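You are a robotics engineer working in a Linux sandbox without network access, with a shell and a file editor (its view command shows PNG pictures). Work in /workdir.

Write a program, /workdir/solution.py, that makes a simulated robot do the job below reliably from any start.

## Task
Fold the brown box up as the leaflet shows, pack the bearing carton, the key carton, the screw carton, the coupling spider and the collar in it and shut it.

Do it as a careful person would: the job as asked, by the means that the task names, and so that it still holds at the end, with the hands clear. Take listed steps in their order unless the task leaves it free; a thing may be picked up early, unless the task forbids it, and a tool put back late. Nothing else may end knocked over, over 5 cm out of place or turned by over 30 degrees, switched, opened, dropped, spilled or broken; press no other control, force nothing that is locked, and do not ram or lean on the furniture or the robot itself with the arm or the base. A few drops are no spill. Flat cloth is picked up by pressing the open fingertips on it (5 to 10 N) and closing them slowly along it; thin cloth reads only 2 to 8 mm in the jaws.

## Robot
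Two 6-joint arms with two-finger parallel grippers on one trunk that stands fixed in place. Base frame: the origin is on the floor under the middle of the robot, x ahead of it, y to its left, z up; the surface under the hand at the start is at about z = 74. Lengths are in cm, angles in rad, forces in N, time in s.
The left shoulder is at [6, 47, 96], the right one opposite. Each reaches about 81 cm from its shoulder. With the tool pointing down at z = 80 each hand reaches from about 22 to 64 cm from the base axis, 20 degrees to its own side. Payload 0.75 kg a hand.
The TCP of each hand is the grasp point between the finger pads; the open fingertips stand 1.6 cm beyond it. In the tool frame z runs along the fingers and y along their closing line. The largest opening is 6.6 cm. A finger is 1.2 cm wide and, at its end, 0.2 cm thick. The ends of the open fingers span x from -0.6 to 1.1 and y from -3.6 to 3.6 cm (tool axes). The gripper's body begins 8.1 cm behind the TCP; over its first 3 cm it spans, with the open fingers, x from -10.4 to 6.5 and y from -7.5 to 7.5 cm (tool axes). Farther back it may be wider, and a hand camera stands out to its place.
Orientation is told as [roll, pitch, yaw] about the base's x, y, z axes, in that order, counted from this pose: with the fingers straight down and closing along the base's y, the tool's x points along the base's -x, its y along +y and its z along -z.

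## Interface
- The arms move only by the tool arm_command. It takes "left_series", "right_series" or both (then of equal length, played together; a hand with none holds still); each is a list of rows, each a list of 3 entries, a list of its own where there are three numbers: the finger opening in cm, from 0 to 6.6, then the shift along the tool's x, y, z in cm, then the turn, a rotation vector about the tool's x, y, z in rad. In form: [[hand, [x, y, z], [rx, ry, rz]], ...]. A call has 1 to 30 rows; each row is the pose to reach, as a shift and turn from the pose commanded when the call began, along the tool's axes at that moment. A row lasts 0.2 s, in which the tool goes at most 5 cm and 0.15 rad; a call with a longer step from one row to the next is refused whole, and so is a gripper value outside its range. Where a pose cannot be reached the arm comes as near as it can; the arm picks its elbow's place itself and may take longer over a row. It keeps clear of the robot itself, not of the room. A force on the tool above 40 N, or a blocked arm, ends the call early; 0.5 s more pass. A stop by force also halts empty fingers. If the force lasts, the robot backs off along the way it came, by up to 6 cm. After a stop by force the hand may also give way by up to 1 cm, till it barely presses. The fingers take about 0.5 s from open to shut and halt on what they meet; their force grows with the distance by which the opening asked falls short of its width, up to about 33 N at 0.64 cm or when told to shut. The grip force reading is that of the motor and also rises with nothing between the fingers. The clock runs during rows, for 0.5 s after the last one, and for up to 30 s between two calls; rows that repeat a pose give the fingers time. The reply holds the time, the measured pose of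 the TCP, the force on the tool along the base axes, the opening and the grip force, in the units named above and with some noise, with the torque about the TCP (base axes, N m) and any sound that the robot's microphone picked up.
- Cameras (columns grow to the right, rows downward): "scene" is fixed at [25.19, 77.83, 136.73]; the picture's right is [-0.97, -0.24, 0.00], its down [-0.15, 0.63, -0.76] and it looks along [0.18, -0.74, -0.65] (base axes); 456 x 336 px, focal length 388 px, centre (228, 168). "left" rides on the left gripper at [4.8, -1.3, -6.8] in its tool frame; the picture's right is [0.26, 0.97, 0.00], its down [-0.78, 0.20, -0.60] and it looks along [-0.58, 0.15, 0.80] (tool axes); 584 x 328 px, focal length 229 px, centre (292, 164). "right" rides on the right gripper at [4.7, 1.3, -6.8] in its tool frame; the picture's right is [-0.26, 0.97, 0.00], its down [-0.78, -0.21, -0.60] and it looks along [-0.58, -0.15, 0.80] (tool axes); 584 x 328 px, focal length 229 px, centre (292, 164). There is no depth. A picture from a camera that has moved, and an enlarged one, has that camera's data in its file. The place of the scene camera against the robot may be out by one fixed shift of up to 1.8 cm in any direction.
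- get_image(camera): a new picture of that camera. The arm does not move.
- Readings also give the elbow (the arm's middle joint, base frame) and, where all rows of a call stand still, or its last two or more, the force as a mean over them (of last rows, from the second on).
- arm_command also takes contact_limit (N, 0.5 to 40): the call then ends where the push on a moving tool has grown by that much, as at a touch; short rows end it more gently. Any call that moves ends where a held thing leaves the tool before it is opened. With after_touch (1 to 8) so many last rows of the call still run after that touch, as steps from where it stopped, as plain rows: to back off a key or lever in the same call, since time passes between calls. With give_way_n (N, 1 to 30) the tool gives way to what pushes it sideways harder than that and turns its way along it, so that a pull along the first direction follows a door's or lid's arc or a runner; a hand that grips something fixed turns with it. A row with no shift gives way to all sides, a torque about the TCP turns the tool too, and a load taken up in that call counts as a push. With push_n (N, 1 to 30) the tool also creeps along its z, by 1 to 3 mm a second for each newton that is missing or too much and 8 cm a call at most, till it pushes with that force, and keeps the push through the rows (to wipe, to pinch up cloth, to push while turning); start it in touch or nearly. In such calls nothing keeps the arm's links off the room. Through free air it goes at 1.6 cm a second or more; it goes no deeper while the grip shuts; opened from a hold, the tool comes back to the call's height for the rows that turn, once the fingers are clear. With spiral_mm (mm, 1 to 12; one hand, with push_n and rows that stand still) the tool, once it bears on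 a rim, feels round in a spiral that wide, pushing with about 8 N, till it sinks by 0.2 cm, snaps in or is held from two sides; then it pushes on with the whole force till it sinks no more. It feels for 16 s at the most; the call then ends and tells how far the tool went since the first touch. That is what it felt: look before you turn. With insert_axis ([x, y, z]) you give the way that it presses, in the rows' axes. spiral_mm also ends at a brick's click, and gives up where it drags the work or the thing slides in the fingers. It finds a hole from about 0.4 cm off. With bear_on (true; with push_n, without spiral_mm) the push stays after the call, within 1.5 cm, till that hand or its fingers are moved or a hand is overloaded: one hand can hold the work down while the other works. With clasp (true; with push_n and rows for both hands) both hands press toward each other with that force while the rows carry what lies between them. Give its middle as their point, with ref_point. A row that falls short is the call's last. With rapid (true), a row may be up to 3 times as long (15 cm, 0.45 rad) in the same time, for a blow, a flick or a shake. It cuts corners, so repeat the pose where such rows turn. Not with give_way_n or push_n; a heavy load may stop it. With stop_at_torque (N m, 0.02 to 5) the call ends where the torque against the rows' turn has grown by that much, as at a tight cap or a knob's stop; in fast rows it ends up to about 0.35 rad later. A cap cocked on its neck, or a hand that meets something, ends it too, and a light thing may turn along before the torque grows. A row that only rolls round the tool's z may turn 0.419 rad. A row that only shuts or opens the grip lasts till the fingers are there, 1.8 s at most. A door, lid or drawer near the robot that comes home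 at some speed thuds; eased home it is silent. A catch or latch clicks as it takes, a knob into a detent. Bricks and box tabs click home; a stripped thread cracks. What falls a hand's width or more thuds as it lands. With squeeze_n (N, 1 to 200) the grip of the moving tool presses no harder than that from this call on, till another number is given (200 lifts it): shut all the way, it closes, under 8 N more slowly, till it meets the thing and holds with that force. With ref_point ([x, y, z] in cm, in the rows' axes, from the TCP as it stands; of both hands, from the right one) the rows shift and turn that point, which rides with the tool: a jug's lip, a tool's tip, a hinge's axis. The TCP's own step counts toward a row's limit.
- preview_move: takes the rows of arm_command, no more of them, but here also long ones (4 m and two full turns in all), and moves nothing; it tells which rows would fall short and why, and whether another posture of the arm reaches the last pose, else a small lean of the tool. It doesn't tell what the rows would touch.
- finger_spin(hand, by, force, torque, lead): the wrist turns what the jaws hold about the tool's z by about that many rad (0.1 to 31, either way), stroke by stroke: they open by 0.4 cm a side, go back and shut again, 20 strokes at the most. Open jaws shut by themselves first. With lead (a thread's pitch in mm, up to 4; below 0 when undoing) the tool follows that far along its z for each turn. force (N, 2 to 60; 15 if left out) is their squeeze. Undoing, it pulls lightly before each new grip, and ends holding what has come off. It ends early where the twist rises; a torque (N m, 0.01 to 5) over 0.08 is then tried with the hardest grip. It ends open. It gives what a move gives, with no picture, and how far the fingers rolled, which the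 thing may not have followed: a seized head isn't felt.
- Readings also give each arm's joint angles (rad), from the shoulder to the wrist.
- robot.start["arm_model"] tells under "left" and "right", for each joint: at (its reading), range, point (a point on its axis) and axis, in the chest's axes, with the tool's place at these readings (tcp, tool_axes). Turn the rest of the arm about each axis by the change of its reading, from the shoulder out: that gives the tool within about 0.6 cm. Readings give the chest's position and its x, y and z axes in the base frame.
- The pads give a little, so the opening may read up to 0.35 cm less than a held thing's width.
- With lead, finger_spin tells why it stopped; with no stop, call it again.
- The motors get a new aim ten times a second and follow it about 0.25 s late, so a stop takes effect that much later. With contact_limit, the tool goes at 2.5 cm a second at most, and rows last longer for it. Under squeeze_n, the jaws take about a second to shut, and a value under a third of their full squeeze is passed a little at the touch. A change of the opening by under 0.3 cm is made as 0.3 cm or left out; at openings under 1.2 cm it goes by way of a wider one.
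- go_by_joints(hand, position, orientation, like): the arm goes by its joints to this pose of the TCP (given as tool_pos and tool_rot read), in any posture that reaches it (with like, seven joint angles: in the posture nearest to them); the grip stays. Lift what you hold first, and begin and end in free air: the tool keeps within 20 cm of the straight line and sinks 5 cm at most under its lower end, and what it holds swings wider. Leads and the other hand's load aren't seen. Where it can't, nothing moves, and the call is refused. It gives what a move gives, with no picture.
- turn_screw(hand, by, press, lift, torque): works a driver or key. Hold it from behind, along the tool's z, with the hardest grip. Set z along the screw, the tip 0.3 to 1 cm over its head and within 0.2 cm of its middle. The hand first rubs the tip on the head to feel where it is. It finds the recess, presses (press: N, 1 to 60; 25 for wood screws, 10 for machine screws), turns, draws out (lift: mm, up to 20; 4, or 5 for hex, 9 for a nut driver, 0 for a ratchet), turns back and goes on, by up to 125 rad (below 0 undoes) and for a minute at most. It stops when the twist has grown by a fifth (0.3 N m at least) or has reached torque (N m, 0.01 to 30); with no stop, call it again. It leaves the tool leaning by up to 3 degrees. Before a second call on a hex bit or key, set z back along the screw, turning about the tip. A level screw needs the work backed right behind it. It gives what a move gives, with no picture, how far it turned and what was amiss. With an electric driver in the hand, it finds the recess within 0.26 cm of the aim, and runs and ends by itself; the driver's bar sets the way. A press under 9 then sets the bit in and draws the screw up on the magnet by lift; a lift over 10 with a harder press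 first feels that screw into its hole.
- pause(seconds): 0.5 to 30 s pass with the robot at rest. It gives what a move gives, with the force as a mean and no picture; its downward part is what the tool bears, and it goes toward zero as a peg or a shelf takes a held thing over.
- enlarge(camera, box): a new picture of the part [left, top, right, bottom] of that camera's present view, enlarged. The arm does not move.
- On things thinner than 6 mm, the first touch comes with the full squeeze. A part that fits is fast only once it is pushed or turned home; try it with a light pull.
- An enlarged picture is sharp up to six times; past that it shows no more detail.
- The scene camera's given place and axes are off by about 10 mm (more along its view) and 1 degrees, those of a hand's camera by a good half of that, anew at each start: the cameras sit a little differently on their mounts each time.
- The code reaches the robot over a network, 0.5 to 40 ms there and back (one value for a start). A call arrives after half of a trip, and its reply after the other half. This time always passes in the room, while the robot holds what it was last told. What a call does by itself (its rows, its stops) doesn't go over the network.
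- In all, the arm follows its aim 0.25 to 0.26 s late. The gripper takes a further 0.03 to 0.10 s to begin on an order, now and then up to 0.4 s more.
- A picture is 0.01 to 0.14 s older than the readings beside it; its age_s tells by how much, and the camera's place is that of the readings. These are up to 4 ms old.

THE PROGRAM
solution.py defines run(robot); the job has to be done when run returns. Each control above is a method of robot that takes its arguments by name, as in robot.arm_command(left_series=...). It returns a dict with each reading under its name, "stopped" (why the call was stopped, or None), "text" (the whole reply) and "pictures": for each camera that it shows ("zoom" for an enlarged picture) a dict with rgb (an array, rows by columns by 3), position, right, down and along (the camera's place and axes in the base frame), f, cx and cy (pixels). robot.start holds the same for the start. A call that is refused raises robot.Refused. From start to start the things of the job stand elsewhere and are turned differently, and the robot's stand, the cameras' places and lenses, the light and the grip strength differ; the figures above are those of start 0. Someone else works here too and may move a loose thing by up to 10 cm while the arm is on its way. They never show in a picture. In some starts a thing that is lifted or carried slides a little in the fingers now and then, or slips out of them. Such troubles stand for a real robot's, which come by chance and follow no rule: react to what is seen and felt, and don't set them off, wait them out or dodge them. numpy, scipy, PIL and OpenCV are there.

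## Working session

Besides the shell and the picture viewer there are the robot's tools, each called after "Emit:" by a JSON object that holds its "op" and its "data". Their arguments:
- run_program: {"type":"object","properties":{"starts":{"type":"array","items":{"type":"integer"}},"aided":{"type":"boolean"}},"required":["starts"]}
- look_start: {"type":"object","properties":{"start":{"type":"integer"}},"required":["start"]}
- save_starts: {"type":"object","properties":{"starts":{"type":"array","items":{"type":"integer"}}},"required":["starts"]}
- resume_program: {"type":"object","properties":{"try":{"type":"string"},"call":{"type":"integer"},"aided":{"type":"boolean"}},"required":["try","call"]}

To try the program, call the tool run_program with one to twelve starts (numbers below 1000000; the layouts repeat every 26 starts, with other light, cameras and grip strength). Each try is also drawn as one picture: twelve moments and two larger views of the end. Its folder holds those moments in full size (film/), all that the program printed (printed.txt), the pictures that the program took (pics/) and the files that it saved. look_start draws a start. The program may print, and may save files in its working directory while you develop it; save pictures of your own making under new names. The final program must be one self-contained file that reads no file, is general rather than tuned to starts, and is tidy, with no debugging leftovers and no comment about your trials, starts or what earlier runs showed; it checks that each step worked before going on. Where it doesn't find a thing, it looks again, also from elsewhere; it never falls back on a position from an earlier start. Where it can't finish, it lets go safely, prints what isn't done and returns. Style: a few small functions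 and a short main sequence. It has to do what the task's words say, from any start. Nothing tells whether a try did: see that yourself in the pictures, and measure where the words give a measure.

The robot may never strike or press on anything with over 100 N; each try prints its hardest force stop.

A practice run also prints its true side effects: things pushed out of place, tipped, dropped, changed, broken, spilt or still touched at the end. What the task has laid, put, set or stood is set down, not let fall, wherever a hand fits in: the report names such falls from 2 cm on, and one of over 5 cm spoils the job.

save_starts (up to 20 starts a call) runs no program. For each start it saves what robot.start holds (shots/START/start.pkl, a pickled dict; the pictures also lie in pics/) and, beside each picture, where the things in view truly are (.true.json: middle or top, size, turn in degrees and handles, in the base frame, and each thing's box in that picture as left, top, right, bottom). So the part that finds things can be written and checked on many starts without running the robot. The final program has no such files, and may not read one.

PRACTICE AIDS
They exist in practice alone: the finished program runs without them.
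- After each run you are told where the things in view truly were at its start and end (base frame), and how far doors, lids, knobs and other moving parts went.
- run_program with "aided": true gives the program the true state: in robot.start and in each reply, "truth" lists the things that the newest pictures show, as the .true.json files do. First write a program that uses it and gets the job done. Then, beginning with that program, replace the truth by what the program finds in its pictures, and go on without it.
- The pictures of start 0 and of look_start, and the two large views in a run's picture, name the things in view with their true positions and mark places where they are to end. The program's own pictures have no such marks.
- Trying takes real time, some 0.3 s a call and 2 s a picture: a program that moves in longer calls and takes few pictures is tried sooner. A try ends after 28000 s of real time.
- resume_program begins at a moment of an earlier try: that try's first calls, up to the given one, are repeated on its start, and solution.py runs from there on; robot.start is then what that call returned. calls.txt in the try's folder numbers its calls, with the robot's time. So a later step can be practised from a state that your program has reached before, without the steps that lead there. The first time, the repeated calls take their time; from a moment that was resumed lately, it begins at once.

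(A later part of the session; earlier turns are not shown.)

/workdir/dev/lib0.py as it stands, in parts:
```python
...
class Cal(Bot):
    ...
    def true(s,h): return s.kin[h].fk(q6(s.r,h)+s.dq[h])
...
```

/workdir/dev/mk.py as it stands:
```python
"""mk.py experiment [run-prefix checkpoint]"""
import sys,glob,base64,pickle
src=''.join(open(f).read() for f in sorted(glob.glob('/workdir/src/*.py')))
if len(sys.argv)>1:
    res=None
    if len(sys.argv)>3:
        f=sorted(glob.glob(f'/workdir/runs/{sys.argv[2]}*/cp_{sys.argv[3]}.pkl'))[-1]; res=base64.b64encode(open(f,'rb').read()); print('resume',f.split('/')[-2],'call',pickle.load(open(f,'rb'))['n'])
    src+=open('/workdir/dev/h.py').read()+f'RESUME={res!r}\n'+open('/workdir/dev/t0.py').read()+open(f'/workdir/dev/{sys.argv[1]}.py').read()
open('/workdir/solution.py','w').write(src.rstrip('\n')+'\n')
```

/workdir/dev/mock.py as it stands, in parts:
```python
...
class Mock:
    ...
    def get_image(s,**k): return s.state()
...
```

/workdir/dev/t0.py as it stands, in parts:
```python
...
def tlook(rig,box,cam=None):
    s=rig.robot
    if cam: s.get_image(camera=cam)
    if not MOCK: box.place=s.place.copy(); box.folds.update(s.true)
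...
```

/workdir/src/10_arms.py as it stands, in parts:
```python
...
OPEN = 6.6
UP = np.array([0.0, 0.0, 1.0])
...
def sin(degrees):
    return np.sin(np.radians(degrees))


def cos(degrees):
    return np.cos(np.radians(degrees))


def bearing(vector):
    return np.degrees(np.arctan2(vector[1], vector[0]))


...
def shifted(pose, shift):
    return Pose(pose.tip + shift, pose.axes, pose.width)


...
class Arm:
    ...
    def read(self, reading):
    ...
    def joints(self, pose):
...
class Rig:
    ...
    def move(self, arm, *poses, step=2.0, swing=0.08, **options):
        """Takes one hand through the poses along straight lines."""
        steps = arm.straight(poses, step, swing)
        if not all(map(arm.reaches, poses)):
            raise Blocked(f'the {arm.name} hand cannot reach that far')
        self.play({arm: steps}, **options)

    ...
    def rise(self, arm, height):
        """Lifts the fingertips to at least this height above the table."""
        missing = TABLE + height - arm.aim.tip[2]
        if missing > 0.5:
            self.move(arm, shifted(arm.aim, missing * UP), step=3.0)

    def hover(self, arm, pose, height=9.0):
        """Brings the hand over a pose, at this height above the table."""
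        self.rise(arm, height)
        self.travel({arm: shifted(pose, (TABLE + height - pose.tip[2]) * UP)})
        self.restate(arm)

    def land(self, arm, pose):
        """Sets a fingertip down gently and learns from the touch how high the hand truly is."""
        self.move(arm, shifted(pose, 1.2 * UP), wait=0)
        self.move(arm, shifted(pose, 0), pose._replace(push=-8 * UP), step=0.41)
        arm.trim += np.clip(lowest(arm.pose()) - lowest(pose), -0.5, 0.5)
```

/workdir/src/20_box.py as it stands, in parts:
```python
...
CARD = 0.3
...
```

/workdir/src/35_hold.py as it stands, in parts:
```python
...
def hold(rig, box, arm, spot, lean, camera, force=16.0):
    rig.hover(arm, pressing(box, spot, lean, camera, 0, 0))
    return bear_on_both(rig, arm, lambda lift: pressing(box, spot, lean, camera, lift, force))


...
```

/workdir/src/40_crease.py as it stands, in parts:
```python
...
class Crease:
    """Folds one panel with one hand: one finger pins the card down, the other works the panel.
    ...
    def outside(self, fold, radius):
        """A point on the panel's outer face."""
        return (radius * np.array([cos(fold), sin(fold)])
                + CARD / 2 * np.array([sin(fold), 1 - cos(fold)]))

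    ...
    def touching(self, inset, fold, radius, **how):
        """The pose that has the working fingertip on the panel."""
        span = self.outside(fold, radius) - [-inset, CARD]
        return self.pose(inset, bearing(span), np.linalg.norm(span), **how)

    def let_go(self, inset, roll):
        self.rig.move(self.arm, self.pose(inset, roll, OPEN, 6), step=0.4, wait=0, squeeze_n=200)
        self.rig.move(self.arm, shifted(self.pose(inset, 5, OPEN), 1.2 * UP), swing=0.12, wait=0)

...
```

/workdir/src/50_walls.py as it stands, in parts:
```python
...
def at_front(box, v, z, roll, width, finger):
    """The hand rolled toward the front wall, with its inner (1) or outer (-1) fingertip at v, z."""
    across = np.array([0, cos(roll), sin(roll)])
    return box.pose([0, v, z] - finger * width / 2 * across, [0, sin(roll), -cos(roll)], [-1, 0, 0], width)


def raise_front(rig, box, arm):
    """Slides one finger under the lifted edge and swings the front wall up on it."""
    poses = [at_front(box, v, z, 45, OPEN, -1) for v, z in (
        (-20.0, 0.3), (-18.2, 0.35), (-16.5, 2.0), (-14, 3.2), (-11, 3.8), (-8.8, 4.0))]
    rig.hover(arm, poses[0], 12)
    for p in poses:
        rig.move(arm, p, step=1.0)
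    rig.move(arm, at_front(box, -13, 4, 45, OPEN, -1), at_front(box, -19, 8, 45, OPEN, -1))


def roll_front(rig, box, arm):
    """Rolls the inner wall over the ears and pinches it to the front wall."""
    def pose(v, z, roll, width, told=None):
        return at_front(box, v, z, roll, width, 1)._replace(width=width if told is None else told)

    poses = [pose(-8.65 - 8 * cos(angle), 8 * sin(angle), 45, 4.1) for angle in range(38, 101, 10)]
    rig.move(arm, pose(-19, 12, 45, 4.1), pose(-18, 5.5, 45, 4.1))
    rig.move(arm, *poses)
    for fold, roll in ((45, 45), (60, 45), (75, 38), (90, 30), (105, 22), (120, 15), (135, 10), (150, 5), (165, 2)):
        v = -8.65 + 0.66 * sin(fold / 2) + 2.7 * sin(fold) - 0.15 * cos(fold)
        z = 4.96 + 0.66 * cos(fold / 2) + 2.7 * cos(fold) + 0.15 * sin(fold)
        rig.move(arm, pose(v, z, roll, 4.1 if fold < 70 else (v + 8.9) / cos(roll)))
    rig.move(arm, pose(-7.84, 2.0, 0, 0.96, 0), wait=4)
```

```bash
cd /workdir && ./o 038 220; ls runs/038*; ls runs/038*/film; echo; ./o 036 200 | tail -45; cat dev/mock.py dev/geo.py dev/show.py
```

```text
211 pin l e[-0.0 -0.0 -0.0] F[-1 4 24] w1.54 g0 ns=76
214 raise_front r e[0.3 -0.1 0.1] F[-3 -1 3] w6.58 g0 
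215 raise_front r e[0.2 0.1 0.1] F[-1 -1 2] w6.58 g0 
216 raise_front r e[0.2 -0.2 -0.0] F[-1 -2 -5] w6.61 g1 iw=21 wt=4 fw=6
217 raise_front r e[0.3 -0.7 -0.3] F[0 -5 -4] w6.61 g0 iw=26 wt=7 fw=17
218 raise_front r e[0.7 -1.5 -0.3] F[-8 -18 10] w6.61 g0 iw=17 wt=3 fw=40
219 raise_front r e[1.6 -2.6 -0.2] F[2 1 -4] w6.61 g0 wt=0 fw=48 fs=70 @35.0 -3.6 -0.7 stopped in row 4 (right hand): the force on the tool passed its limit at 43 N (the readings are from after the stop); the commanded p
FAILED stopped in row 4 (right hand): the force on the tool passed its limit at 43 N (the readings are from after the stop); the commanded pose is now the measured one ['run', 'trial', 's_raised', 'raise_front', 'move', 
calls.txt
film
film.png
log.pkl
out.txt
pics
printed.txt
solution.py
00_381s.png
01_381s.png
02_381s.png
03_402s.png
04_402s.png
05_402s.png
06_402s.png
07_402s.png
08_402s.png
09_407s.png
10_407s.png
11_407s.png

114 let_go r e[-0.0 -0.1 -0.3] F[4 5 2] w6.55 g0 ns=30 @38.9 -9.2 -0.3
115 let_go r e[-0.1 0.1 0.0] F[3 4 -4] w6.61 g0 
121 roll_up r e[-0.1 -0.2 -0.1] F[-3 -4 24] w6.55 g0 
122 roll_up r e[-0.8 -0.4 0.4] F[-6 -5 23] w2.55 g0 ns=115
123 roll_up r e[-0.3 -0.4 -0.1] F[-3 -3 23] w1.15 g1 nfe=-7 ns=138 nbe=-6
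124 let_go r e[0.2 0.1 0.0] F[4 4 5] w6.52 g0 nfe=-2 ns=75 nbe=-2 @39.2 -8.9 0.0
125 let_go r e[-0.0 0.0 -0.0] F[4 4 -3] w6.58 g0 
134 drag r e[-0.1 -0.3 -0.2] F[-0 -1 8] w6.58 g0 @34.5 -5.4 -2.9
inner wall
146 pick_up r e[-0.2 -0.3 -0.4] F[-1 -5 8] w4.59 g6 @34.1 -5.1 -2.3
147 pick_up r e[-0.4 -0.0 -0.8] F[-4 -10 18] w4.45 g2 iw=40 wt=8 @34.2 -4.2 -1.4
148 let_go r e[-0.3 0.2 -0.5] F[3 6 -1] w6.55 g0 iw=15 wt=-0 @34.3 -3.8 -1.4
149 let_go r e[0.2 0.1 0.2] F[3 4 -3] w6.58 g0 
CHECKPOINT sides 151
162 turn_ear l e[-0.1 0.2 -0.4] F[6 -5 0] w0.22 g19 fs=88 @34.4 -3.8 -2.5
163 turn_ear l e[-0.4 -0.1 -0.4] F[-8 9 -0] w0.22 g19 fbe=156
164 turn_ear l e[-0.4 -0.1 -0.4] F[-8 8 -1] w0.22 g19 
165 turn_ear l e[-0.1 -0.1 -0.5] F[6 -8 -2] w2.55 g0 fbe=83 fs=73
169 turn_ear l e[0.0 -0.0 0.0] F[-2 2 3] w0.20 g25 ns=90
170 turn_ear l e[-0.1 0.3 -0.1] F[-5 11 4] w0.20 g25 nbe=155
171 turn_ear l e[-0.1 0.3 -0.1] F[-5 11 4] w0.20 g25 
172 turn_ear l e[-0.0 -0.1 -0.1] F[5 -6 -3] w2.49 g0 ns=75 nbe=82
188 turn_ear r e[-0.1 -0.1 -0.2] F[2 1 -1] w0.20 g22 
189 turn_ear r e[-0.3 0.1 -0.1] F[-6 -5 1] w0.20 g22 ffe=155 fs=89
190 turn_ear r e[-0.3 0.1 -0.1] F[-6 -5 1] w0.20 g22 
191 turn_ear r e[-0.1 0.0 -0.1] F[5 5 -2] w2.46 g0 ffe=82 fs=73
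195 turn_ear r e[0.2 0.0 0.0] F[-2 -3 2] w0.20 g22 
196 turn_ear r e[0.1 0.6 0.2] F[-0 2 -2] w0.25 g24 nfe=156 lid=5 bw=-6 ns=85
197 turn_ear r e[0.1 0.6 0.2] F[-1 2 -1] w0.25 g24 
198 turn_ear r e[0.0 0.1 0.1] F[3 5 -2] w2.52 g0 nfe=82 lid=1 bw=-1
CHECKPOINT ears 205
211 pin l e[-0.0 -0.1 -0.0] F[-3 4 22] w1.54 g0 ns=76
214 roll_front r e[0.5 -2.2 -0.6] F[-9 -22 10] w0.00 g20 iw=10 wt=-2
215 roll_front r e[0.4 -0.1 0.4] F[-4 -4 4] w3.98 g1 iw=44 wt=13 fw=67 @34.9 -3.4 -2.0
216 roll_front r e[0.4 0.1 0.5] F[-3 -3 5] w4.00 g1 fw=77 nfe=86 ffe=85
217 roll_front r e[0.4 0.2 0.6] F[-3 -2 7] w4.03 g2 iw=52 fw=80
218 roll_front r e[0.3 0.4 0.8] F[-0 -1 1] w4.03 g1 iw=55 fw=84 nfe=88 ffe=92
219 roll_front r e[0.3 0.7 1.1] F[-3 -2 7] w3.81 g2 iw=58 fw=88 nfe=93 ffe=98
220 roll_front r e[0.2 1.1 1.4] F[-4 -4 15] w3.61 g3 iw=61 wt=11 fw=93 nfe=100 ffe=105 fbe=81
221 roll_front r e[0.2 1.3 1.9] F[-7 -6 20] w3.42 g5 iw=64
222 roll_front r e[0.3 1.5 2.3] F[-8 -7 24] w3.30 g12 ffe=108
223 roll_front r e[0.4 1.7 2.6] F[-7 -6 26] w2.63 g9 iw=66 fw=96 nfe=116 ffe=112 fs=76
224 roll_front r e[0.4 1.9 2.9] F[-7 -5 30] w2.13 g11 wt=13
225 roll_front r e[0.5 2.0 3.3] F[-10 -8 35] w0.00 g18 iw=56 wt=23 nfe=121 ffe=120
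CHECKPOINT front 225
"""kinematic dry run of solution.py"""
import sys,pickle,runpy,inspect; sys.path.insert(0,'/workdir/dev')
from lib0 import *
from geo import gripper,cloud,cKDTree
CL={w:cloud(gripper(w),1.) for w in range(8)}
class Mock:
    def __init__(s,n):
        s.start=pickle.load(open(f'/workdir/shots/{n}/start.pkl','rb'));s.start['truth']=[];s.q={h:joints(s.start,h) for h in SIDE};s.w={h:6.6 for h in SIDE}
    def put(s,arms):
        for a in arms: s.q[a.name]=ik(a.name,*a.told)
    def state(s):
        r=dict(s.start);r['text']='clock'
        for h in SIDE:
            p,R=fk(h,s.q[h]);g=-SIDE[h];r[h+'_tool_pos']=p;r[h+'_tool_rot']=to_rpy(R);r[h+'_joint angles']=np.insert(s.q[h]*[g,1,1,g,1,g],2,0);r[h+'_width']=s.w[h]
        return r
    def arm_command(s,**k):
        for h in SIDE:
            if h+'_series' in k:
                P=fk(h,s.q[h]);w,d,a=k[h+'_series'][-1];s.q[h]=iknear(h,P[0]+P[1]@d,P[1]@rv(a),s.q[h]);s.w[h]=w
        return s.state()
    def get_image(s,**k): return s.state()
    enlarge=pause=go_by_joints=get_image
g=runpy.run_path('/workdir/solution.py');play=g['Rig'].play
def check(rig,paths,**k):
    worst=[99,99,9,99,0]
    for a in rig.arms: a.trim=0
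    for i in range(max(map(len,paths.values()))):
        C=[]
        for a in rig.arms:
            p=paths[a][min(i,len(paths[a])-1)] if a in paths else a.aim;c=CL[int(round(max(0,p.width)))];C.append((c-TIP)@p.axes.T+p.tip)
            if a in paths:
                worst[0]=min(worst[0],np.maximum(C[-1][:,0]-18,C[-1][:,2]-83.3).min());worst[3]=min(worst[3],C[-1][c[:,2]<-7,2].min()-74);q=a.joints(p)-a.offsets;worst[2]=min(worst[2],q[4]);worst[4]=max(worst[4],q[1])
        worst[1]=min(worst[1],cKDTree(C[0]).query(C[1][::2],distance_upper_bound=5)[0].min())
    if worst[0]<1.2 or worst[1]<2 or worst[2]<.22 or worst[3]<1.2 or worst[4]>1.12: print('call',rig.robot.n+1,[f.function for f in inspect.stack(0)[1:6] if f.function not in('play','move','travel')][:2],'platform %.1f hands %.1f q5 %.2f body z %.1f q2 %.2f'%tuple(worst))
    return play(rig,paths,**k)
g['Rig'].play=check
g['run'](Mock(int(sys.argv[1])))
"""offline geometry: gripper, box, renderer"""
import numpy as np, cv2
from scipy.spatial import ConvexHull, cKDTree
from scipy.spatial.transform import Rotation as Rot
from PIL import Image
def rv(v): return Rot.from_rotvec(v).as_matrix()
def cub(x0,x1,y0,y1,z0,z1): return np.array([[x,y,z] for x in(x0,x1) for y in(y0,y1) for z in(z0,z1)],float)
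def gripper(w):
    """convex parts in the tool frame (TCP origin)"""
    P=[]
    for s in(1,-1):
        f=[]
        for z,x0,x1,y0,y1 in((1.6,-.1,.8,0,.15),(-3.4,-2.2,1.7,.35,2.3),(-4.9,-2.7,2.7,.45,2.6),(-5.6,-2.4,2.4,.5,2.6)):
            f+=[[x,s*(w/2+y),z] for x in(x0,x1) for y in(y0,y1)]
        P.append(np.array(f))
    for s in(1,-1): P.append(cub(-1.9,1.9,s*(w/2+.6),s*(w/2+2.6),-8.1,-5.6))
    P+=[cub(-3,3,-7.5,7.5,-10.6,-8.1),cub(3,6.5,-2.3,2.3,-9.9,-7.2),cub(-11.2,-3,-2.3,2.3,-13.6,-9.2),cub(-3.7,2.5,-2.5,2.5,-21,-10.6)]
    return P
def faces(P):
    H=ConvexHull(P);return [P[s] for s in H.simplices]
def cloud(parts,d=.5):
    o=[]
    for P in parts:
        for t in faces(P):
            n=max(1,int(max(np.linalg.norm(t-np.roll(t,1,0),axis=1))/d))
            a,b=np.meshgrid(np.arange(n+1),np.arange(n+1));k=a+b<=n
            o.append(t[0]+a[k,None]/n*(t[1]-t[0])+b[k,None]/n*(t[2]-t[0]))
    o=np.vstack(o);return o[np.unique(np.round(o/(d*.6)),axis=0,return_index=True)[1]]
def mir(p): return [(-u,v) for u,v in p[::-1]]
def sym(p): return p+mir(p)
FE=[(8.54,-8.32),(8.54,-14.13),(11.8,-14.13),(12.8,-12.13),(12.8,-8.32)];BE=[(12.8,8.32),(12.8,11.88),(11.8,13.85),(8.55,13.85),(8.55,8.32)]
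SD=[(8.15,-8.32),(13,-8.32),(13,8.32),(8.15,8.32)];WG=[(7.7,14.08),(8.6,14.3),(9.25,14.7),(10.18,15.66),(10.97,16.9),(11.8,18.47),(11.8,27.55),(7.7,29.1)]
PAN={'floor':(None,0,0,sym([(8.15,-8.65),(8.15,8.65)])),'rs':('floor',(8.15,0),(0,-1),SD),'ls':('floor',(-8.15,0),(0,1),mir(SD)),
'rfe':('rs',(0,-8.32),(-1,0),FE),'lfe':('ls',(0,-8.32),(-1,0),mir(FE)),'rbe':('rs',(0,8.32),(1,0),BE),'lbe':('ls',(0,8.32),(1,0),mir(BE)),
'fw':('floor',(0,-8.65),(-1,0),sym([(8.3,-13.46),(8.3,-8.65)])),'wt':('fw',(0,-13.46),(-1,0),sym([(7.93,-14.12),(7.93,-13.46)])),'iw':('wt',(0,-14.12),(-1,0),sym([(7.56,-18.5),(7.93,-14.12)])),
'bw':('floor',(0,8.65),(1,0),sym([(8.18,8.65),(8.18,13.45)])),'lid':('bw',(0,13.45),(1,0),sym([(7.7,13.45),(7.7,29.75)])),'flap':('lid',(0,29.75),(1,0),sym([(7.3,29.75),(6.1,33.72)])),
'rw':('lid',(7.7,0),(0,-1),WG),'lw':('lid',(-7.7,0),(0,1),mir(WG))}
def frames(ang):
    T={}
    for n,(par,pv,ax,poly) in PAN.items():
        if par is None:T[n]=(np.eye(3),np.array([0,0,.15]));continue
        R,t=T[par];Q=rv(np.array([*ax,0.])*np.radians(ang.get(n,0)));p=np.array([*pv,0.]);T[n]=(R@Q,t+R@(p-Q@p))
    return T
def boxparts(ang):
    T=frames(ang);return {n:np.array([[u,v,z] for u,v in PAN[n][3] for z in(-.15,.15)])@T[n][0].T+T[n][1] for n in PAN}
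def render(items,az,el,c,scale=11,size=(440,360)):
    az,el=np.radians([az,el]);d=np.array([np.cos(az)*np.cos(el),np.sin(az)*np.cos(el),np.sin(el)]);r=np.array([-np.sin(az),np.cos(az),0]);up=np.cross(d,r)
    W,H=size;im=np.full((H,W,3),235,np.uint8);Z=np.full((H,W),-1e9);ID=np.zeros((H,W));L=np.array([.3,.5,.8])
    for k,(P,col) in enumerate(items):
        Hh=ConvexHull(P)
        for s,e in zip(Hh.simplices,Hh.equations):
            n=e[:3]
            if n@d<=1e-3:continue
            t=P[s]-c;x=np.c_[t@r*scale+W/2,H/2-t@up*scale];m=np.zeros((H,W),np.uint8);cv2.fillConvexPoly(m,np.round(x*16).astype(np.int32),1,shift=4)
            yy,xx=np.nonzero(m);z=(n@t[0]-(xx-W/2)/scale*(n@r)-(H/2-yy)/scale*(n@up))/(n@d);z=np.clip(z,(t@d).min(),(t@d).max());g=z>Z[yy,xx]
            Z[yy[g],xx[g]]=z[g];im[yy[g],xx[g]]=np.clip(np.array(col)*(.7+.2*(n@L)+.15*(n@d)),0,255);ID[yy[g],xx[g]]=k+1
    e=(ID!=np.roll(ID,1,0))|(ID!=np.roll(ID,1,1));im[e]=im[e]//2
    return im
import sys; sys.path.insert(0,'/workdir/dev')
from an import *
import glob
d=sorted(glob.glob('/workdir/runs/*'))[-1] if sys.argv[1]=='-' else sorted(glob.glob('/workdir/runs/'+sys.argv[1]+'*'))[-1]
fs=[f for f in sorted(glob.glob(d+'/pics/*.png')) if '/000_' not in f and any(k in f.split('/')[-1] for k in sys.argv[2].split(','))]
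fs=eval('fs['+sys.argv[3]+']') if ':' in sys.argv[3] else [fs[int(i)] for i in sys.argv[3].split(',')]
ims=[]
for f in fs:
    im=np.array(Image.open(f).convert('RGB'));im=((im/255.)**.75*255).astype(np.uint8)
    if im.shape[1]>456 and any('zoom' in g or 'scene' in g for g in fs): im=np.ascontiguousarray(im[:,64:520])
    cv2.putText(im,f.split('/')[-1][:-4],(4,14),0,.5,(255,255,0),1);ims.append(im)
sheet(ims,int(sys.argv[4]) if len(sys.argv)>4 else 4,scale=float(sys.argv[5]) if len(sys.argv)>5 else .75)
```

View /workdir/start0/pics/000_scene.png

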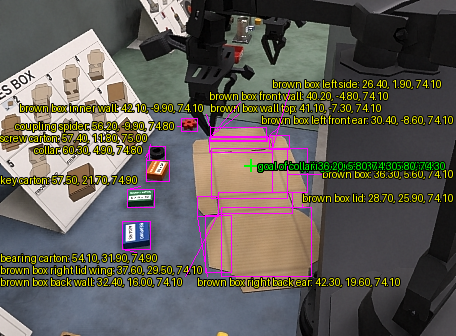

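View /workdir/runs/038_start17/film.png

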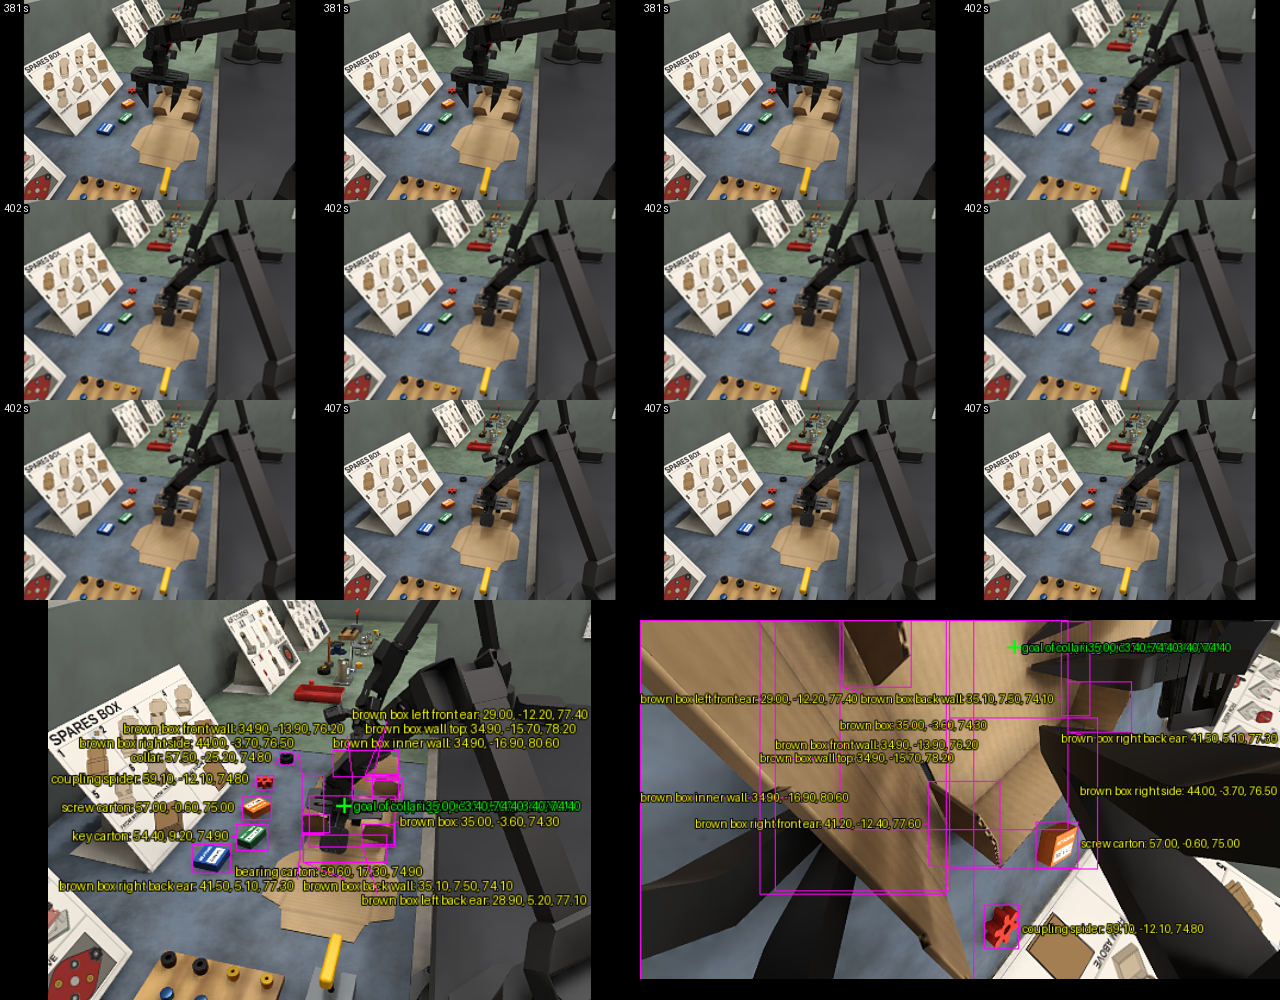

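```bash
cd /workdir && python - <<'E'
import re
p='src/50_walls.py';s=open(p).read()
a=s.index('def raise_front')
s=s[:a]+'''def raise_front(rig, box, arm):
    """Slides one finger under the lifted edge and swings the front wall up on it."""
    path = [(-20.0, 0.3), (-18.2, 0.35), (-16.5, 2.0)]
    path += [(-8.65 - 7.5 * cos(angle), 7.5 * sin(angle)) for angle in range(25, 106, 10)]
    poses = [at_front(box, v, z, 45, OPEN, -1) for v, z in path]
    rig.hover(arm, poses[0], 12)
    for i in range(0, 12, 3):
        rig.move(arm, *poses[i:i + 3], step=1.0)
    rig.move(arm, at_front(box, -13, 6.5, 45, OPEN, -1), at_front(box, -22, 6.5, 45, OPEN, -1))


def roll_front(rig, box, arm):
    """Rolls the inner wall over the ears and pinches it to the front wall."""
    def pose(v, z, roll, width, told=None):
        return at_front(box, v, z, roll, width, 1)._replace(width=width if told is None else told)

    poses = [pose(-8.65 - 8 * cos(angle), 8 * sin(angle), 45, 4.1) for angle in range(38, 101, 10)]
    rig.move(arm, pose(-18, 5.5, 45, 4.1))
    rig.move(arm, *poses[:4], step=1.0)
    rig.move(arm, *poses[4:], step=1.0)
    for fold, roll in ((45, 45), (60, 45), (75, 38), (90, 30), (105, 22), (120, 15), (135, 10), (150, 5), (165, 2)):
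        v = -8.65 + 0.66 * sin(fold / 2) + 2.7 * sin(fold) - 0.15 * cos(fold)
        z = 4.96 + 0.66 * cos(fold / 2) + 2.7 * cos(fold) + 0.15 * sin(fold)
        rig.move(arm, pose(v, z, roll, 4.1 if fold < 70 else (v + 8.9) / cos(roll)))
        if fold % 30 == 0: rig.robot.get_image(camera=arm.name)
    rig.move(arm, pose(-7.84, 2.0, 0, 0.96, 0), wait=4)
    rig.robot.get_image(camera=arm.name)
'''
open(p,'w').write(s)
E
python dev/mk.py t1 036 ears && python dev/mock.py 17
```

```text
resume 036_start17 call 205
CHECKPOINT raised 218
CHECKPOINT front 236
```

Emit:
{"op": "resume_program", "data": {"try": "036_start17", "call": 205, "aided": true}}

```text
start 17: the program ran to its end; ended at 428 s after 31 calls; force stops 0; side effects: spares box is still touched; spares box inner is still touched; spares box right back ear is still touched; picture: runs/039_start17/film.png
truly, at the start (base frame, cm): brown box middle [34.8, 2.0, 74.1], turned 2.0 degrees; bearing carton middle [59.6, 17.3, 74.9], turned -93.0 degrees; brown box inside top [34.8, 2.2, 74.3], turned 2.0 degrees; key carton middle [54.4, 9.2, 74.9], turned -106.0 degrees; screw carton middle [57.0, -0.6, 75.0], turned 59.0 degrees; coupling spider middle [59.1, -12.1, 74.8], turned 162.0 degrees; collar middle [57.5, -25.2, 74.8], turned -1.0 degrees; brown box inner wall middle [35.5, -14.5, 74.1], turned to 0.0 degrees (shut 90.0, open 0.0); brown box wall top middle [35.4, -11.8, 74.1], turned to -0.0 degrees (shut 90.0, open 0.0); brown box front wall middle [35.2, -9.0, 74.1], turned to -0.0 degrees (shut 90.0, open 0.0); brown box left front ear middle [24.7, -9.7, 74.1], turned to -0.0 degrees (shut 90.0, open 0.0); brown box lid middle [33.8, 23.6, 74.1], turned to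 0.0 degrees (shut 90.0, open 0.0); brown box back wall middle [34.3, 13.1, 74.1], turned to -0.0 degrees (shut 90.0, open 0.0); brown box right front ear middle [45.8, -8.7, 74.1], turned to -0.0 degrees (shut 90.0, open 0.0); brown box right lid wing middle [43.4, 24.4, 74.1], turned to 0.0 degrees (shut 90.0, open 0.0); brown box right back ear middle [44.8, 13.5, 74.1], turned to 0.0 degrees (shut 90.0, open 0.0)
truly, at the end (base frame, cm): brown box middle [34.4, -3.9, 74.1], turned -3.0 degrees; bearing carton middle [59.6, 17.3, 74.9], turned -93.0 degrees; brown box inside top [34.4, -3.7, 74.3], turned -3.0 degrees; key carton middle [54.4, 9.2, 74.9], turned -106.0 degrees; screw carton middle [57.0, -0.6, 75.0], turned 59.0 degrees; coupling spider middle [59.1, -12.1, 74.8], turned 162.0 degrees; collar middle [57.5, -25.2, 74.8], turned -1.0 degrees; brown box inner wall middle [34.2, -9.0, 79.5], turned to 42.4 degrees (shut 90.0, open 0.0); brown box wall top middle [34.0, -11.6, 79.1], turned to 34.6 degrees (shut 90.0, open 0.0); brown box front wall middle [34.0, -12.2, 76.5], turned to 98.9 degrees (shut 90.0, open 0.0); brown box back wall middle [34.9, 7.2, 74.1], turned to 0.2 degrees (shut 90.0, open 0.0); brown box right back ear middle [41.0, 4.5, 77.2], turned to 82.4 degrees (shut 90.0, open 0.0); brown box right front ear middle [40.9, -10.4, 77.0], turned to 135.3 degrees (shut 90.0, open 0.0); brown box left back ear middle [28.6, 5.1, 77.2], turned to 81.6 degrees (shut 90.0, open 0.0); brown box left front ear middle [27.3, -9.8, 77.0], turned to 134.5 degrees (shut 90.0, open 0.0); brown box right side middle [43.2, -4.3, 76.5], turned to 74.1 degrees (shut 90.0, open 0.0)
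truly, parts that move: brown box inner wall turns from 90 (shut) to 0 (open) degrees: 0 at the start, 0 to 42.4 on the way, 42.4 at the end; brown box wall top turns from 90 (shut) to 0 (open) degrees: -0 at the start, -0 to 34.6 on the way, 34.6 at the end; brown box front wall turns from 90 (shut) to 0 (open) degrees: -0 at the start, -0 to 100.3 on the way, 98.9 at the end; brown box left front ear turns from 90 (shut) to 0 (open) degrees: -0 at the start, -0 to 134.5 on the way, 134.5 at the end; brown box lid turns from 90 (shut) to 0 (open) degrees: 0 at the start, -0.1 to 0.3 on the way, -0.1 at the end; brown box back wall turns from 90 (shut) to 0 (open) degrees: -0 at the start, -0.4 to 0.2 on the way, 0.2 at the end; brown box right front ear turns from 90 (shut) to 0 (open) degrees: -0 at the start, -0 to 135.3 on the way, 135.3 at the end; brown box right lid wing turns from 90 (shut) to 0 (open) degrees: 0 at the start, 0 to 0.3 on the way, 0.3 at the end
```

```bash
cd /workdir && ./o; python dev/show.py - right 0:6 3 .75
```

```text
211 pin l e[-0.2 -0.0 -0.0] F[-2 3 25] w1.57 g1 ns=76
214 raise_front r e[0.2 -0.2 -0.0] F[-1 -2 -5] w6.61 g0 iw=21 wt=4 fw=6
215 raise_front r e[0.2 -0.5 -0.2] F[-1 -4 -4] w6.61 g0 iw=30 wt=9 fw=27
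216 raise_front r e[0.3 -0.3 0.1] F[-2 -4 0] w6.61 g1 fw=59
217 raise_front r e[0.3 -0.2 0.2] F[-3 -5 4] w6.58 g0 iw=27 fw=91 nfe=94 ffe=95
218 raise_front r e[0.2 0.0 0.2] F[4 2 -3] w6.58 g0 iw=17 wt=1 fw=44 ffe=82
CHECKPOINT raised 218
219 roll_front r e[0.1 -0.1 0.1] F[-2 -2 4] w4.12 g0 nfe=82
220 roll_front r e[0.2 -0.2 0.0] F[0 -2 -4] w4.12 g0 fw=62
221 roll_front r e[0.3 -0.2 0.1] F[-3 -5 2] w4.12 g0 iw=20 wt=4 fw=89 nfe=89 ffe=90
222 roll_front r e[0.3 -0.2 0.1] F[-4 -4 3] w4.12 g0 iw=25 wt=7 fw=93 nfe=100 ffe=98
223 roll_front r e[0.3 -0.1 0.3] F[-3 -5 7] w4.14 g1 iw=31 wt=10 fw=95 nfe=108 ffe=105
225 roll_front r e[0.2 0.1 0.5] F[-2 -2 1] w4.14 g1 iw=38 wt=15 nfe=116 ffe=111 fs=70
226 roll_front r e[0.2 0.3 0.8] F[-5 -4 5] w3.89 g1 iw=40 wt=20 fw=98 nfe=120 ffe=116
228 roll_front r e[0.1 0.6 1.1] F[-8 -9 16] w3.61 g0 wt=25 nfe=125 ffe=122
229 roll_front r e[0.1 0.8 1.7] F[-10 -12 22] w3.28 g0 ffe=124
231 roll_front r e[0.2 1.3 2.1] F[-9 -9 23] w2.88 g0 wt=29 fw=100 nfe=130 ffe=135
232 roll_front r e[0.1 1.8 2.6] F[-10 -7 27] w2.38 g0 
234 roll_front r e[0.2 2.3 2.9] F[-8 -4 26] w1.85 g2 wt=33 nfe=133
235 roll_front r e[0.2 2.9 3.3] F[-7 -2 29] w0.00 g19 iw=42 nfe=134 fs=74
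CHECKPOINT front 236
```

View /workdir/view/a.png

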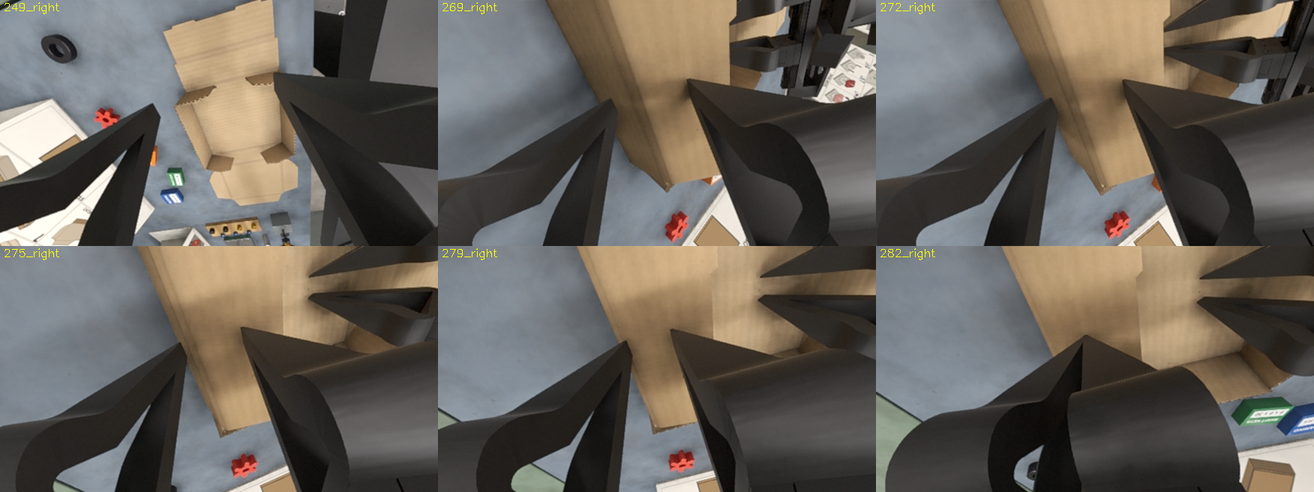

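```bash
cd /workdir
cat > dev/t2.py <<'E'
def trial(rig,box,spy):
    back,front=rig.arms; arm=front
    c=Crease(rig,box,arm,'far side',(8.15,-1),(1,0),4.85,(0,-1))
    rig.hover(arm,c.pose(1,0,OPEN)); tlook(rig,box,'right')
    inset=5.2; start=c.pose(inset,20,OPEN)
    rig.hover(arm,c.pose(4.2,20,OPEN)); rig.move(arm,shifted(c.pose(4.2,20,OPEN),1.2*UP)); rig.land(arm,start); rig.move(arm,start)
    poses=[]
    for fold in range(90,131,5):
        span=c.outside(fold,c.length)-[-inset,CARD]; roll=min(42,bearing(span)-np.degrees(np.arcsin(1.2/np.linalg.norm(span)))); w=span@[cos(roll),sin(roll)]
        poses.append(c.pose(inset,roll,min(6.6,w-.15),told=w-.6))
    rig.move(arm,*poses,swing=.06,squeeze_n=200)
    for f,p in((138,15),(145,15),(152,15),(160,15),(168,20),(168,25)):
        rig.move(arm,c.touching(inset,f,3.7,press=p),swing=.05,wait=3)
    spy.get_image(camera='right')
    spy.pause(seconds=5)
    c.let_go(inset,30); rig.rise(arm,9); spy.get_image(camera='right'); print(spy.true)
E
python dev/mk.py t2 036 sides && python dev/mock.py 17
```

```text
resume 036_start17 call 151
{'inner wall': 14.6, 'wall top': -0.0, 'front wall': -0.1, 'near front ear': -1.8, 'lid': 0.0, 'back wall': 0.0, 'far front ear': -0.3, 'far wing': 0.0, 'far back ear': -0.2, 'flap': 0.0, 'near wing': 0.0, 'far side': 71.3, 'near side': 74.5, 'near back ear': -1.8}
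```

Emit:
{"op": "resume_program", "data": {"try": "036_start17", "call": 151, "aided": true}}

```text
start 17: the program ran to its end; ended at 284 s after 22 calls; force stops 0; side effects: none; picture: runs/040_start17/film.png
truly, at the start (base frame, cm): brown box middle [34.8, 2.0, 74.1], turned 2.0 degrees; bearing carton middle [59.6, 17.3, 74.9], turned -93.0 degrees; brown box inside top [34.8, 2.2, 74.3], turned 2.0 degrees; key carton middle [54.4, 9.2, 74.9], turned -106.0 degrees; screw carton middle [57.0, -0.6, 75.0], turned 59.0 degrees; coupling spider middle [59.1, -12.1, 74.8], turned 162.0 degrees; collar middle [57.5, -25.2, 74.8], turned -1.0 degrees; brown box inner wall middle [35.5, -14.5, 74.1], turned to 0.0 degrees (shut 90.0, open 0.0); brown box wall top middle [35.4, -11.8, 74.1], turned to -0.0 degrees (shut 90.0, open 0.0); brown box front wall middle [35.2, -9.0, 74.1], turned to -0.0 degrees (shut 90.0, open 0.0); brown box left front ear middle [24.7, -9.7, 74.1], turned to -0.0 degrees (shut 90.0, open 0.0); brown box lid middle [33.8, 23.6, 74.1], turned to 0.0 degrees (shut 90.0, open 0.0); brown box back wall middle [34.3, 13.1, 74.1], turned to -0.0 degrees (shut 90.0, open 0.0); brown box right front ear middle [45.8, -8.7, 74.1], turned to -0.0 degrees (shut 90.0, open 0.0); brown box right lid wing middle [43.4, 24.4, 74.1], turned to 0.0 degrees (shut 90.0, open 0.0); brown box right back ear middle [44.8, 13.5, 74.1], turned to 0.0 degrees (shut 90.0, open 0.0)
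truly, at the end (base frame, cm): brown box middle [32.6, -3.6, 74.2], turned -3.0 degrees; bearing carton middle [59.6, 17.3, 74.9], turned -93.0 degrees; brown box inside top [32.7, -3.4, 74.3], turned -3.0 degrees; key carton middle [54.4, 9.2, 74.9], turned -106.0 degrees; screw carton middle [57.0, -0.6, 75.0], turned 59.0 degrees; coupling spider middle [59.1, -12.1, 74.8], turned 162.0 degrees; collar middle [57.5, -25.2, 74.8], turned -1.0 degrees; brown box right side middle [40.9, -4.1, 76.6], turned to 86.1 degrees (shut 90.0, open 0.0); brown box right front ear middle [40.5, -15.3, 76.5], turned to -5.5 degrees (shut 90.0, open 0.0); brown box right back ear middle [41.9, 6.9, 76.5], turned to -5.8 degrees (shut 90.0, open 0.0); yellow hex key middle [30.5, 41.5, 80.0], turned -90.0 degrees; brown box front wall middle [32.0, -14.6, 74.2], turned to 0.1 degrees (shut 90.0, open 0.0); brown box back wall middle [33.3, 7.5, 74.2], turned to -0.0 degrees (shut 90.0, open 0.0); brown box left side middle [23.9, -3.0, 76.5], turned to 74.4 degrees (shut 90.0, open 0.0); brown box wall top middle [31.8, -17.4, 74.2], turned to -0.0 degrees (shut 90.0, open 0.0); brown box inner wall middle [31.6, -20.0, 74.8], turned to 14.6 degrees (shut 90.0, open 0.0)
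truly, parts that move: brown box inner wall turns from 90 (shut) to 0 (open) degrees: 0 at the start, 0 to 40.2 on the way, 14.6 at the end; brown box wall top turns from 90 (shut) to 0 (open) degrees: -0 at the start, -0.1 to 8 on the way, -0 at the end; brown box front wall turns from 90 (shut) to 0 (open) degrees: -0 at the start, -0.2 to 0.2 on the way, 0.1 at the end; brown box left front ear turns from 90 (shut) to 0 (open) degrees: -0 at the start, -6.6 to 0.2 on the way, -1.8 at the end; brown box lid turns from 90 (shut) to 0 (open) degrees: 0 at the start, 0 to 0 on the way, 0 at the end; brown box back wall turns from 90 (shut) to 0 (open) degrees: -0 at the start, -0 to 0.2 on the way, -0 at the end; brown box right front ear turns from 90 (shut) to 0 (open) degrees: -0 at the start, -21.3 to -0 on the way, -5.5 at the end; brown box right lid wing turns from 90 (shut) to 0 (open) degrees: 0 at the start, 0 to 0 on the way, 0 at the end
```

```bash
cd /workdir && ./o "" 400
```

```text
157 trial r e[0.1 -0.1 0.0] F[1 1 2] w6.58 g0 
160 trial r e[-0.1 -0.3 -0.1] F[-1 -3 26] w6.50 g0 @32.9 -3.6 -3.2
161 trial r e[0.1 -0.2 -0.1] F[0 -3 22] w3.28 g0 fs=124
162 trial r e[0.3 -0.3 0.0] F[-1 -2 24] w3.33 g0 
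163 trial r e[0.2 -0.2 -0.0] F[0 -2 22] w2.83 g0 fs=130
164 trial r e[0.3 -0.2 0.0] F[-2 -4 18] w2.52 g0 fs=135
165 trial r e[0.5 -0.2 0.2] F[2 -2 12] w2.24 g5 ffe=-6 fbe=-6 fs=139
166 trial r e[0.7 -0.2 0.4] F[1 -4 22] w2.07 g6 ffe=-12 fbe=-12 fs=142
167 trial r e[0.6 -0.2 0.3] F[0 -2 23] w2.07 g6 ffe=-15 fbe=-15
170 let_go r e[0.3 -0.1 0.2] F[1 1 2] w6.61 g0 ffe=-6 fbe=-6 fs=86
171 let_go r e[0.0 -0.1 -0.2] F[-5 -6 2] w6.61 g0 @32.6 -3.6 -3.6
{'inner wall': 14.6, 'wall top': -0.0, 'front wall': 0.1, 'near front ear': -1.8, 'lid': 0.0, 'back wall': -0.0, 'far front ear': -5.5, 'far wing': 0.0, 'far back ear': -5.8, 'flap': 0.0, 'near wing': 0.0, 'far side': 86.1, 'near side': 74.4, 'near back ear': -1.8}
```

```bash
cd /workdir && cat > dev/t2.py <<'E'
def ear_test(rig, box, arm, where, end, top, holds):
    s, start = (1 if where == 'far' else -1), 0
    along = np.array([0, 1 if end == 'back' else -1, 0])
    def astride(fold, side, width, camera):
        rising, inward = np.array([s * cos(side), 0, sin(side)]), np.array([-s * sin(side), 0, cos(side)])
        ear = cos(fold) * along + sin(fold) * inward
        tip = [8.15 * s, 0, -0.6] + 8.32 * along + 3.5 * rising + 4.2 * ear
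        return box.pose(tip, -UP, camera * ear, width)
    def path(camera):
        return [astride(start, box.folds[where + ' side'], 3.5, camera),
                *[astride(fold, 86, 0, camera) for fold in np.linspace(start, top, 16)]]
    camera = min((1, -1), key=lambda c: max(abs(arm.joints(pose)[5]) for pose in path(c)))
    rig.hover(arm, path(camera)[0]); spy=rig.robot; spy.verbose=False; n=f'{where} {end} ear'
    for h in holds:
        first, shut, *poses = path(camera)
        rig.move(arm, first, shut._replace(width=2), shut, step=1.5, squeeze_n=20, wait=3)
        rig.move(arm, *poses, swing=0.1)
        if h: spy.pause(seconds=h)
        m=spy.true[n]
        rig.move(arm, *[astride(fold, 82, 4.5 , camera) for fold in np.linspace(top, top*.6, 5)], swing=0.14, wait=2, squeeze_n=200)
        start=spy.true[n]; spy.pause(seconds=3); print(n,'hold',h,'max',m,'rest',start,'later',spy.true[n],'side',spy.true[where+' side'])
    rig.rise(arm, 9)
def trial(rig,box,spy):
    back,front=rig.arms
    tlook(rig,box,'left')
    hold(rig,box,front,(0,-11.5),25,1); tlook(rig,box)
    ear_test(rig,box,back,'far','back',120,[0,0,0,3,10,30])
    ear_test(rig,box,back,'near','back',120,[20,0])
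E
python dev/mk.py t2 036 sides && python dev/mock.py 17 | tail -3
```

```text
resume 036_start17 call 151
far back ear hold 30 max -0.2 rest -0.2 later -0.2 side 71.3
near back ear hold 20 max -1.8 rest -1.8 later -1.8 side 74.5
near back ear hold 0 max -1.8 rest -1.8 later -1.8 side 74.5
```

Emit:
{"op": "resume_program", "data": {"try": "036_start17", "call": 151, "aided": true}}

```text
start 17: the program ran to its end; ended at 448 s after 52 calls; force stops 0; side effects: spares box front is still touched; picture: runs/041_start17/film.png
truly, at the start (base frame, cm): brown box middle [34.8, 2.0, 74.1], turned 2.0 degrees; bearing carton middle [59.6, 17.3, 74.9], turned -93.0 degrees; brown box inside top [34.8, 2.2, 74.3], turned 2.0 degrees; key carton middle [54.4, 9.2, 74.9], turned -106.0 degrees; screw carton middle [57.0, -0.6, 75.0], turned 59.0 degrees; coupling spider middle [59.1, -12.1, 74.8], turned 162.0 degrees; collar middle [57.5, -25.2, 74.8], turned -1.0 degrees; brown box inner wall middle [35.5, -14.5, 74.1], turned to 0.0 degrees (shut 90.0, open 0.0); brown box wall top middle [35.4, -11.8, 74.1], turned to -0.0 degrees (shut 90.0, open 0.0); brown box front wall middle [35.2, -9.0, 74.1], turned to -0.0 degrees (shut 90.0, open 0.0); brown box left front ear middle [24.7, -9.7, 74.1], turned to -0.0 degrees (shut 90.0, open 0.0); brown box lid middle [33.8, 23.6, 74.1], turned to 0.0 degrees (shut 90.0, open 0.0); brown box back wall middle [34.3, 13.1, 74.1], turned to -0.0 degrees (shut 90.0, open 0.0); brown box right front ear middle [45.8, -8.7, 74.1], turned to -0.0 degrees (shut 90.0, open 0.0); brown box right lid wing middle [43.4, 24.4, 74.1], turned to 0.0 degrees (shut 90.0, open 0.0); brown box right back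 ear middle [44.8, 13.5, 74.1], turned to 0.0 degrees (shut 90.0, open 0.0)
truly, at the end (base frame, cm): brown box middle [34.1, -3.7, 74.2], turned -1.0 degrees; bearing carton middle [59.6, 17.3, 74.9], turned -93.0 degrees; brown box inside top [34.1, -3.5, 74.3], turned -1.0 degrees; key carton middle [54.4, 9.2, 74.9], turned -106.0 degrees; screw carton middle [57.0, -0.6, 75.0], turned 59.0 degrees; coupling spider middle [59.1, -12.1, 74.8], turned 162.0 degrees; collar middle [57.5, -25.2, 74.8], turned -1.0 degrees; brown box front wall middle [34.0, -14.8, 74.1], turned to -0.1 degrees (shut 90.0, open 0.0); brown box wall top middle [34.0, -17.5, 74.1], turned to 0.6 degrees (shut 90.0, open 0.0); brown box inner wall middle [33.9, -20.1, 74.8], turned to 14.6 degrees (shut 90.0, open 0.0); brown box left back ear middle [27.9, 5.5, 77.2], turned to 71.9 degrees (shut 90.0, open 0.0); brown box left front ear middle [25.1, -14.8, 76.4], turned to -1.7 degrees (shut 90.0, open 0.0); brown box right front ear middle [43.0, -15.1, 76.4], turned to -0.2 degrees (shut 90.0, open 0.0); brown box back wall middle [34.3, 7.4, 74.2], turned to -0.1 degrees (shut 90.0, open 0.0); brown box left side middle [25.3, -3.6, 76.5], turned to 73.4 degrees (shut 90.0, open 0.0); brown box right back ear middle [40.9, 5.4, 77.3], turned to 71.0 degrees (shut 90.0, open 0.0)
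truly, parts that move: brown box inner wall turns from 90 (shut) to 0 (open) degrees: 0 at the start, 0 to 14.6 on the way, 14.6 at the end; brown box wall top turns from 90 (shut) to 0 (open) degrees: -0 at the start, -0 to 0.6 on the way, 0.6 at the end; brown box front wall turns from 90 (shut) to 0 (open) degrees: -0 at the start, -0.1 to 0.7 on the way, -0.1 at the end; brown box left front ear turns from 90 (shut) to 0 (open) degrees: -0 at the start, -1.8 to -0 on the way, -1.7 at the end; brown box lid turns from 90 (shut) to 0 (open) degrees: 0 at the start, -0.1 to 0 on the way, -0.1 at the end; brown box back wall turns from 90 (shut) to 0 (open) degrees: -0 at the start, -1.1 to -0 on the way, -0.1 at the end; brown box right front ear turns from 90 (shut) to 0 (open) degrees: -0 at the start, -0.3 to -0 on the way, -0.2 at the end; brown box right lid wing turns from 90 (shut) to 0 (open) degrees: 0 at the start, 0 to 0.1 on the way, 0.1 at the end
```

```bash
cd /workdir && ./o "" 400
```

```text
far back ear hold 0 max 120.3 rest 61.5 later 61.5 side 71.0
far back ear hold 0 max 118.8 rest 63.4 later 63.4 side 69.5
far back ear hold 0 max 118.9 rest 65.0 later 65.0 side 69.2
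far back ear hold 3 max 119.1 rest 68.7 later 68.7 side 69.2
far back ear hold 10 max 119.6 rest 70.3 later 70.3 side 69.0
far back ear hold 30 max 120.2 rest 71.0 later 71.0 side 68.9
near back ear hold 20 max 121.3 rest 71.9 later 71.9 side 74.9
near back ear hold 0 max 118.1 rest 71.9 later 71.9 side 73.4
```

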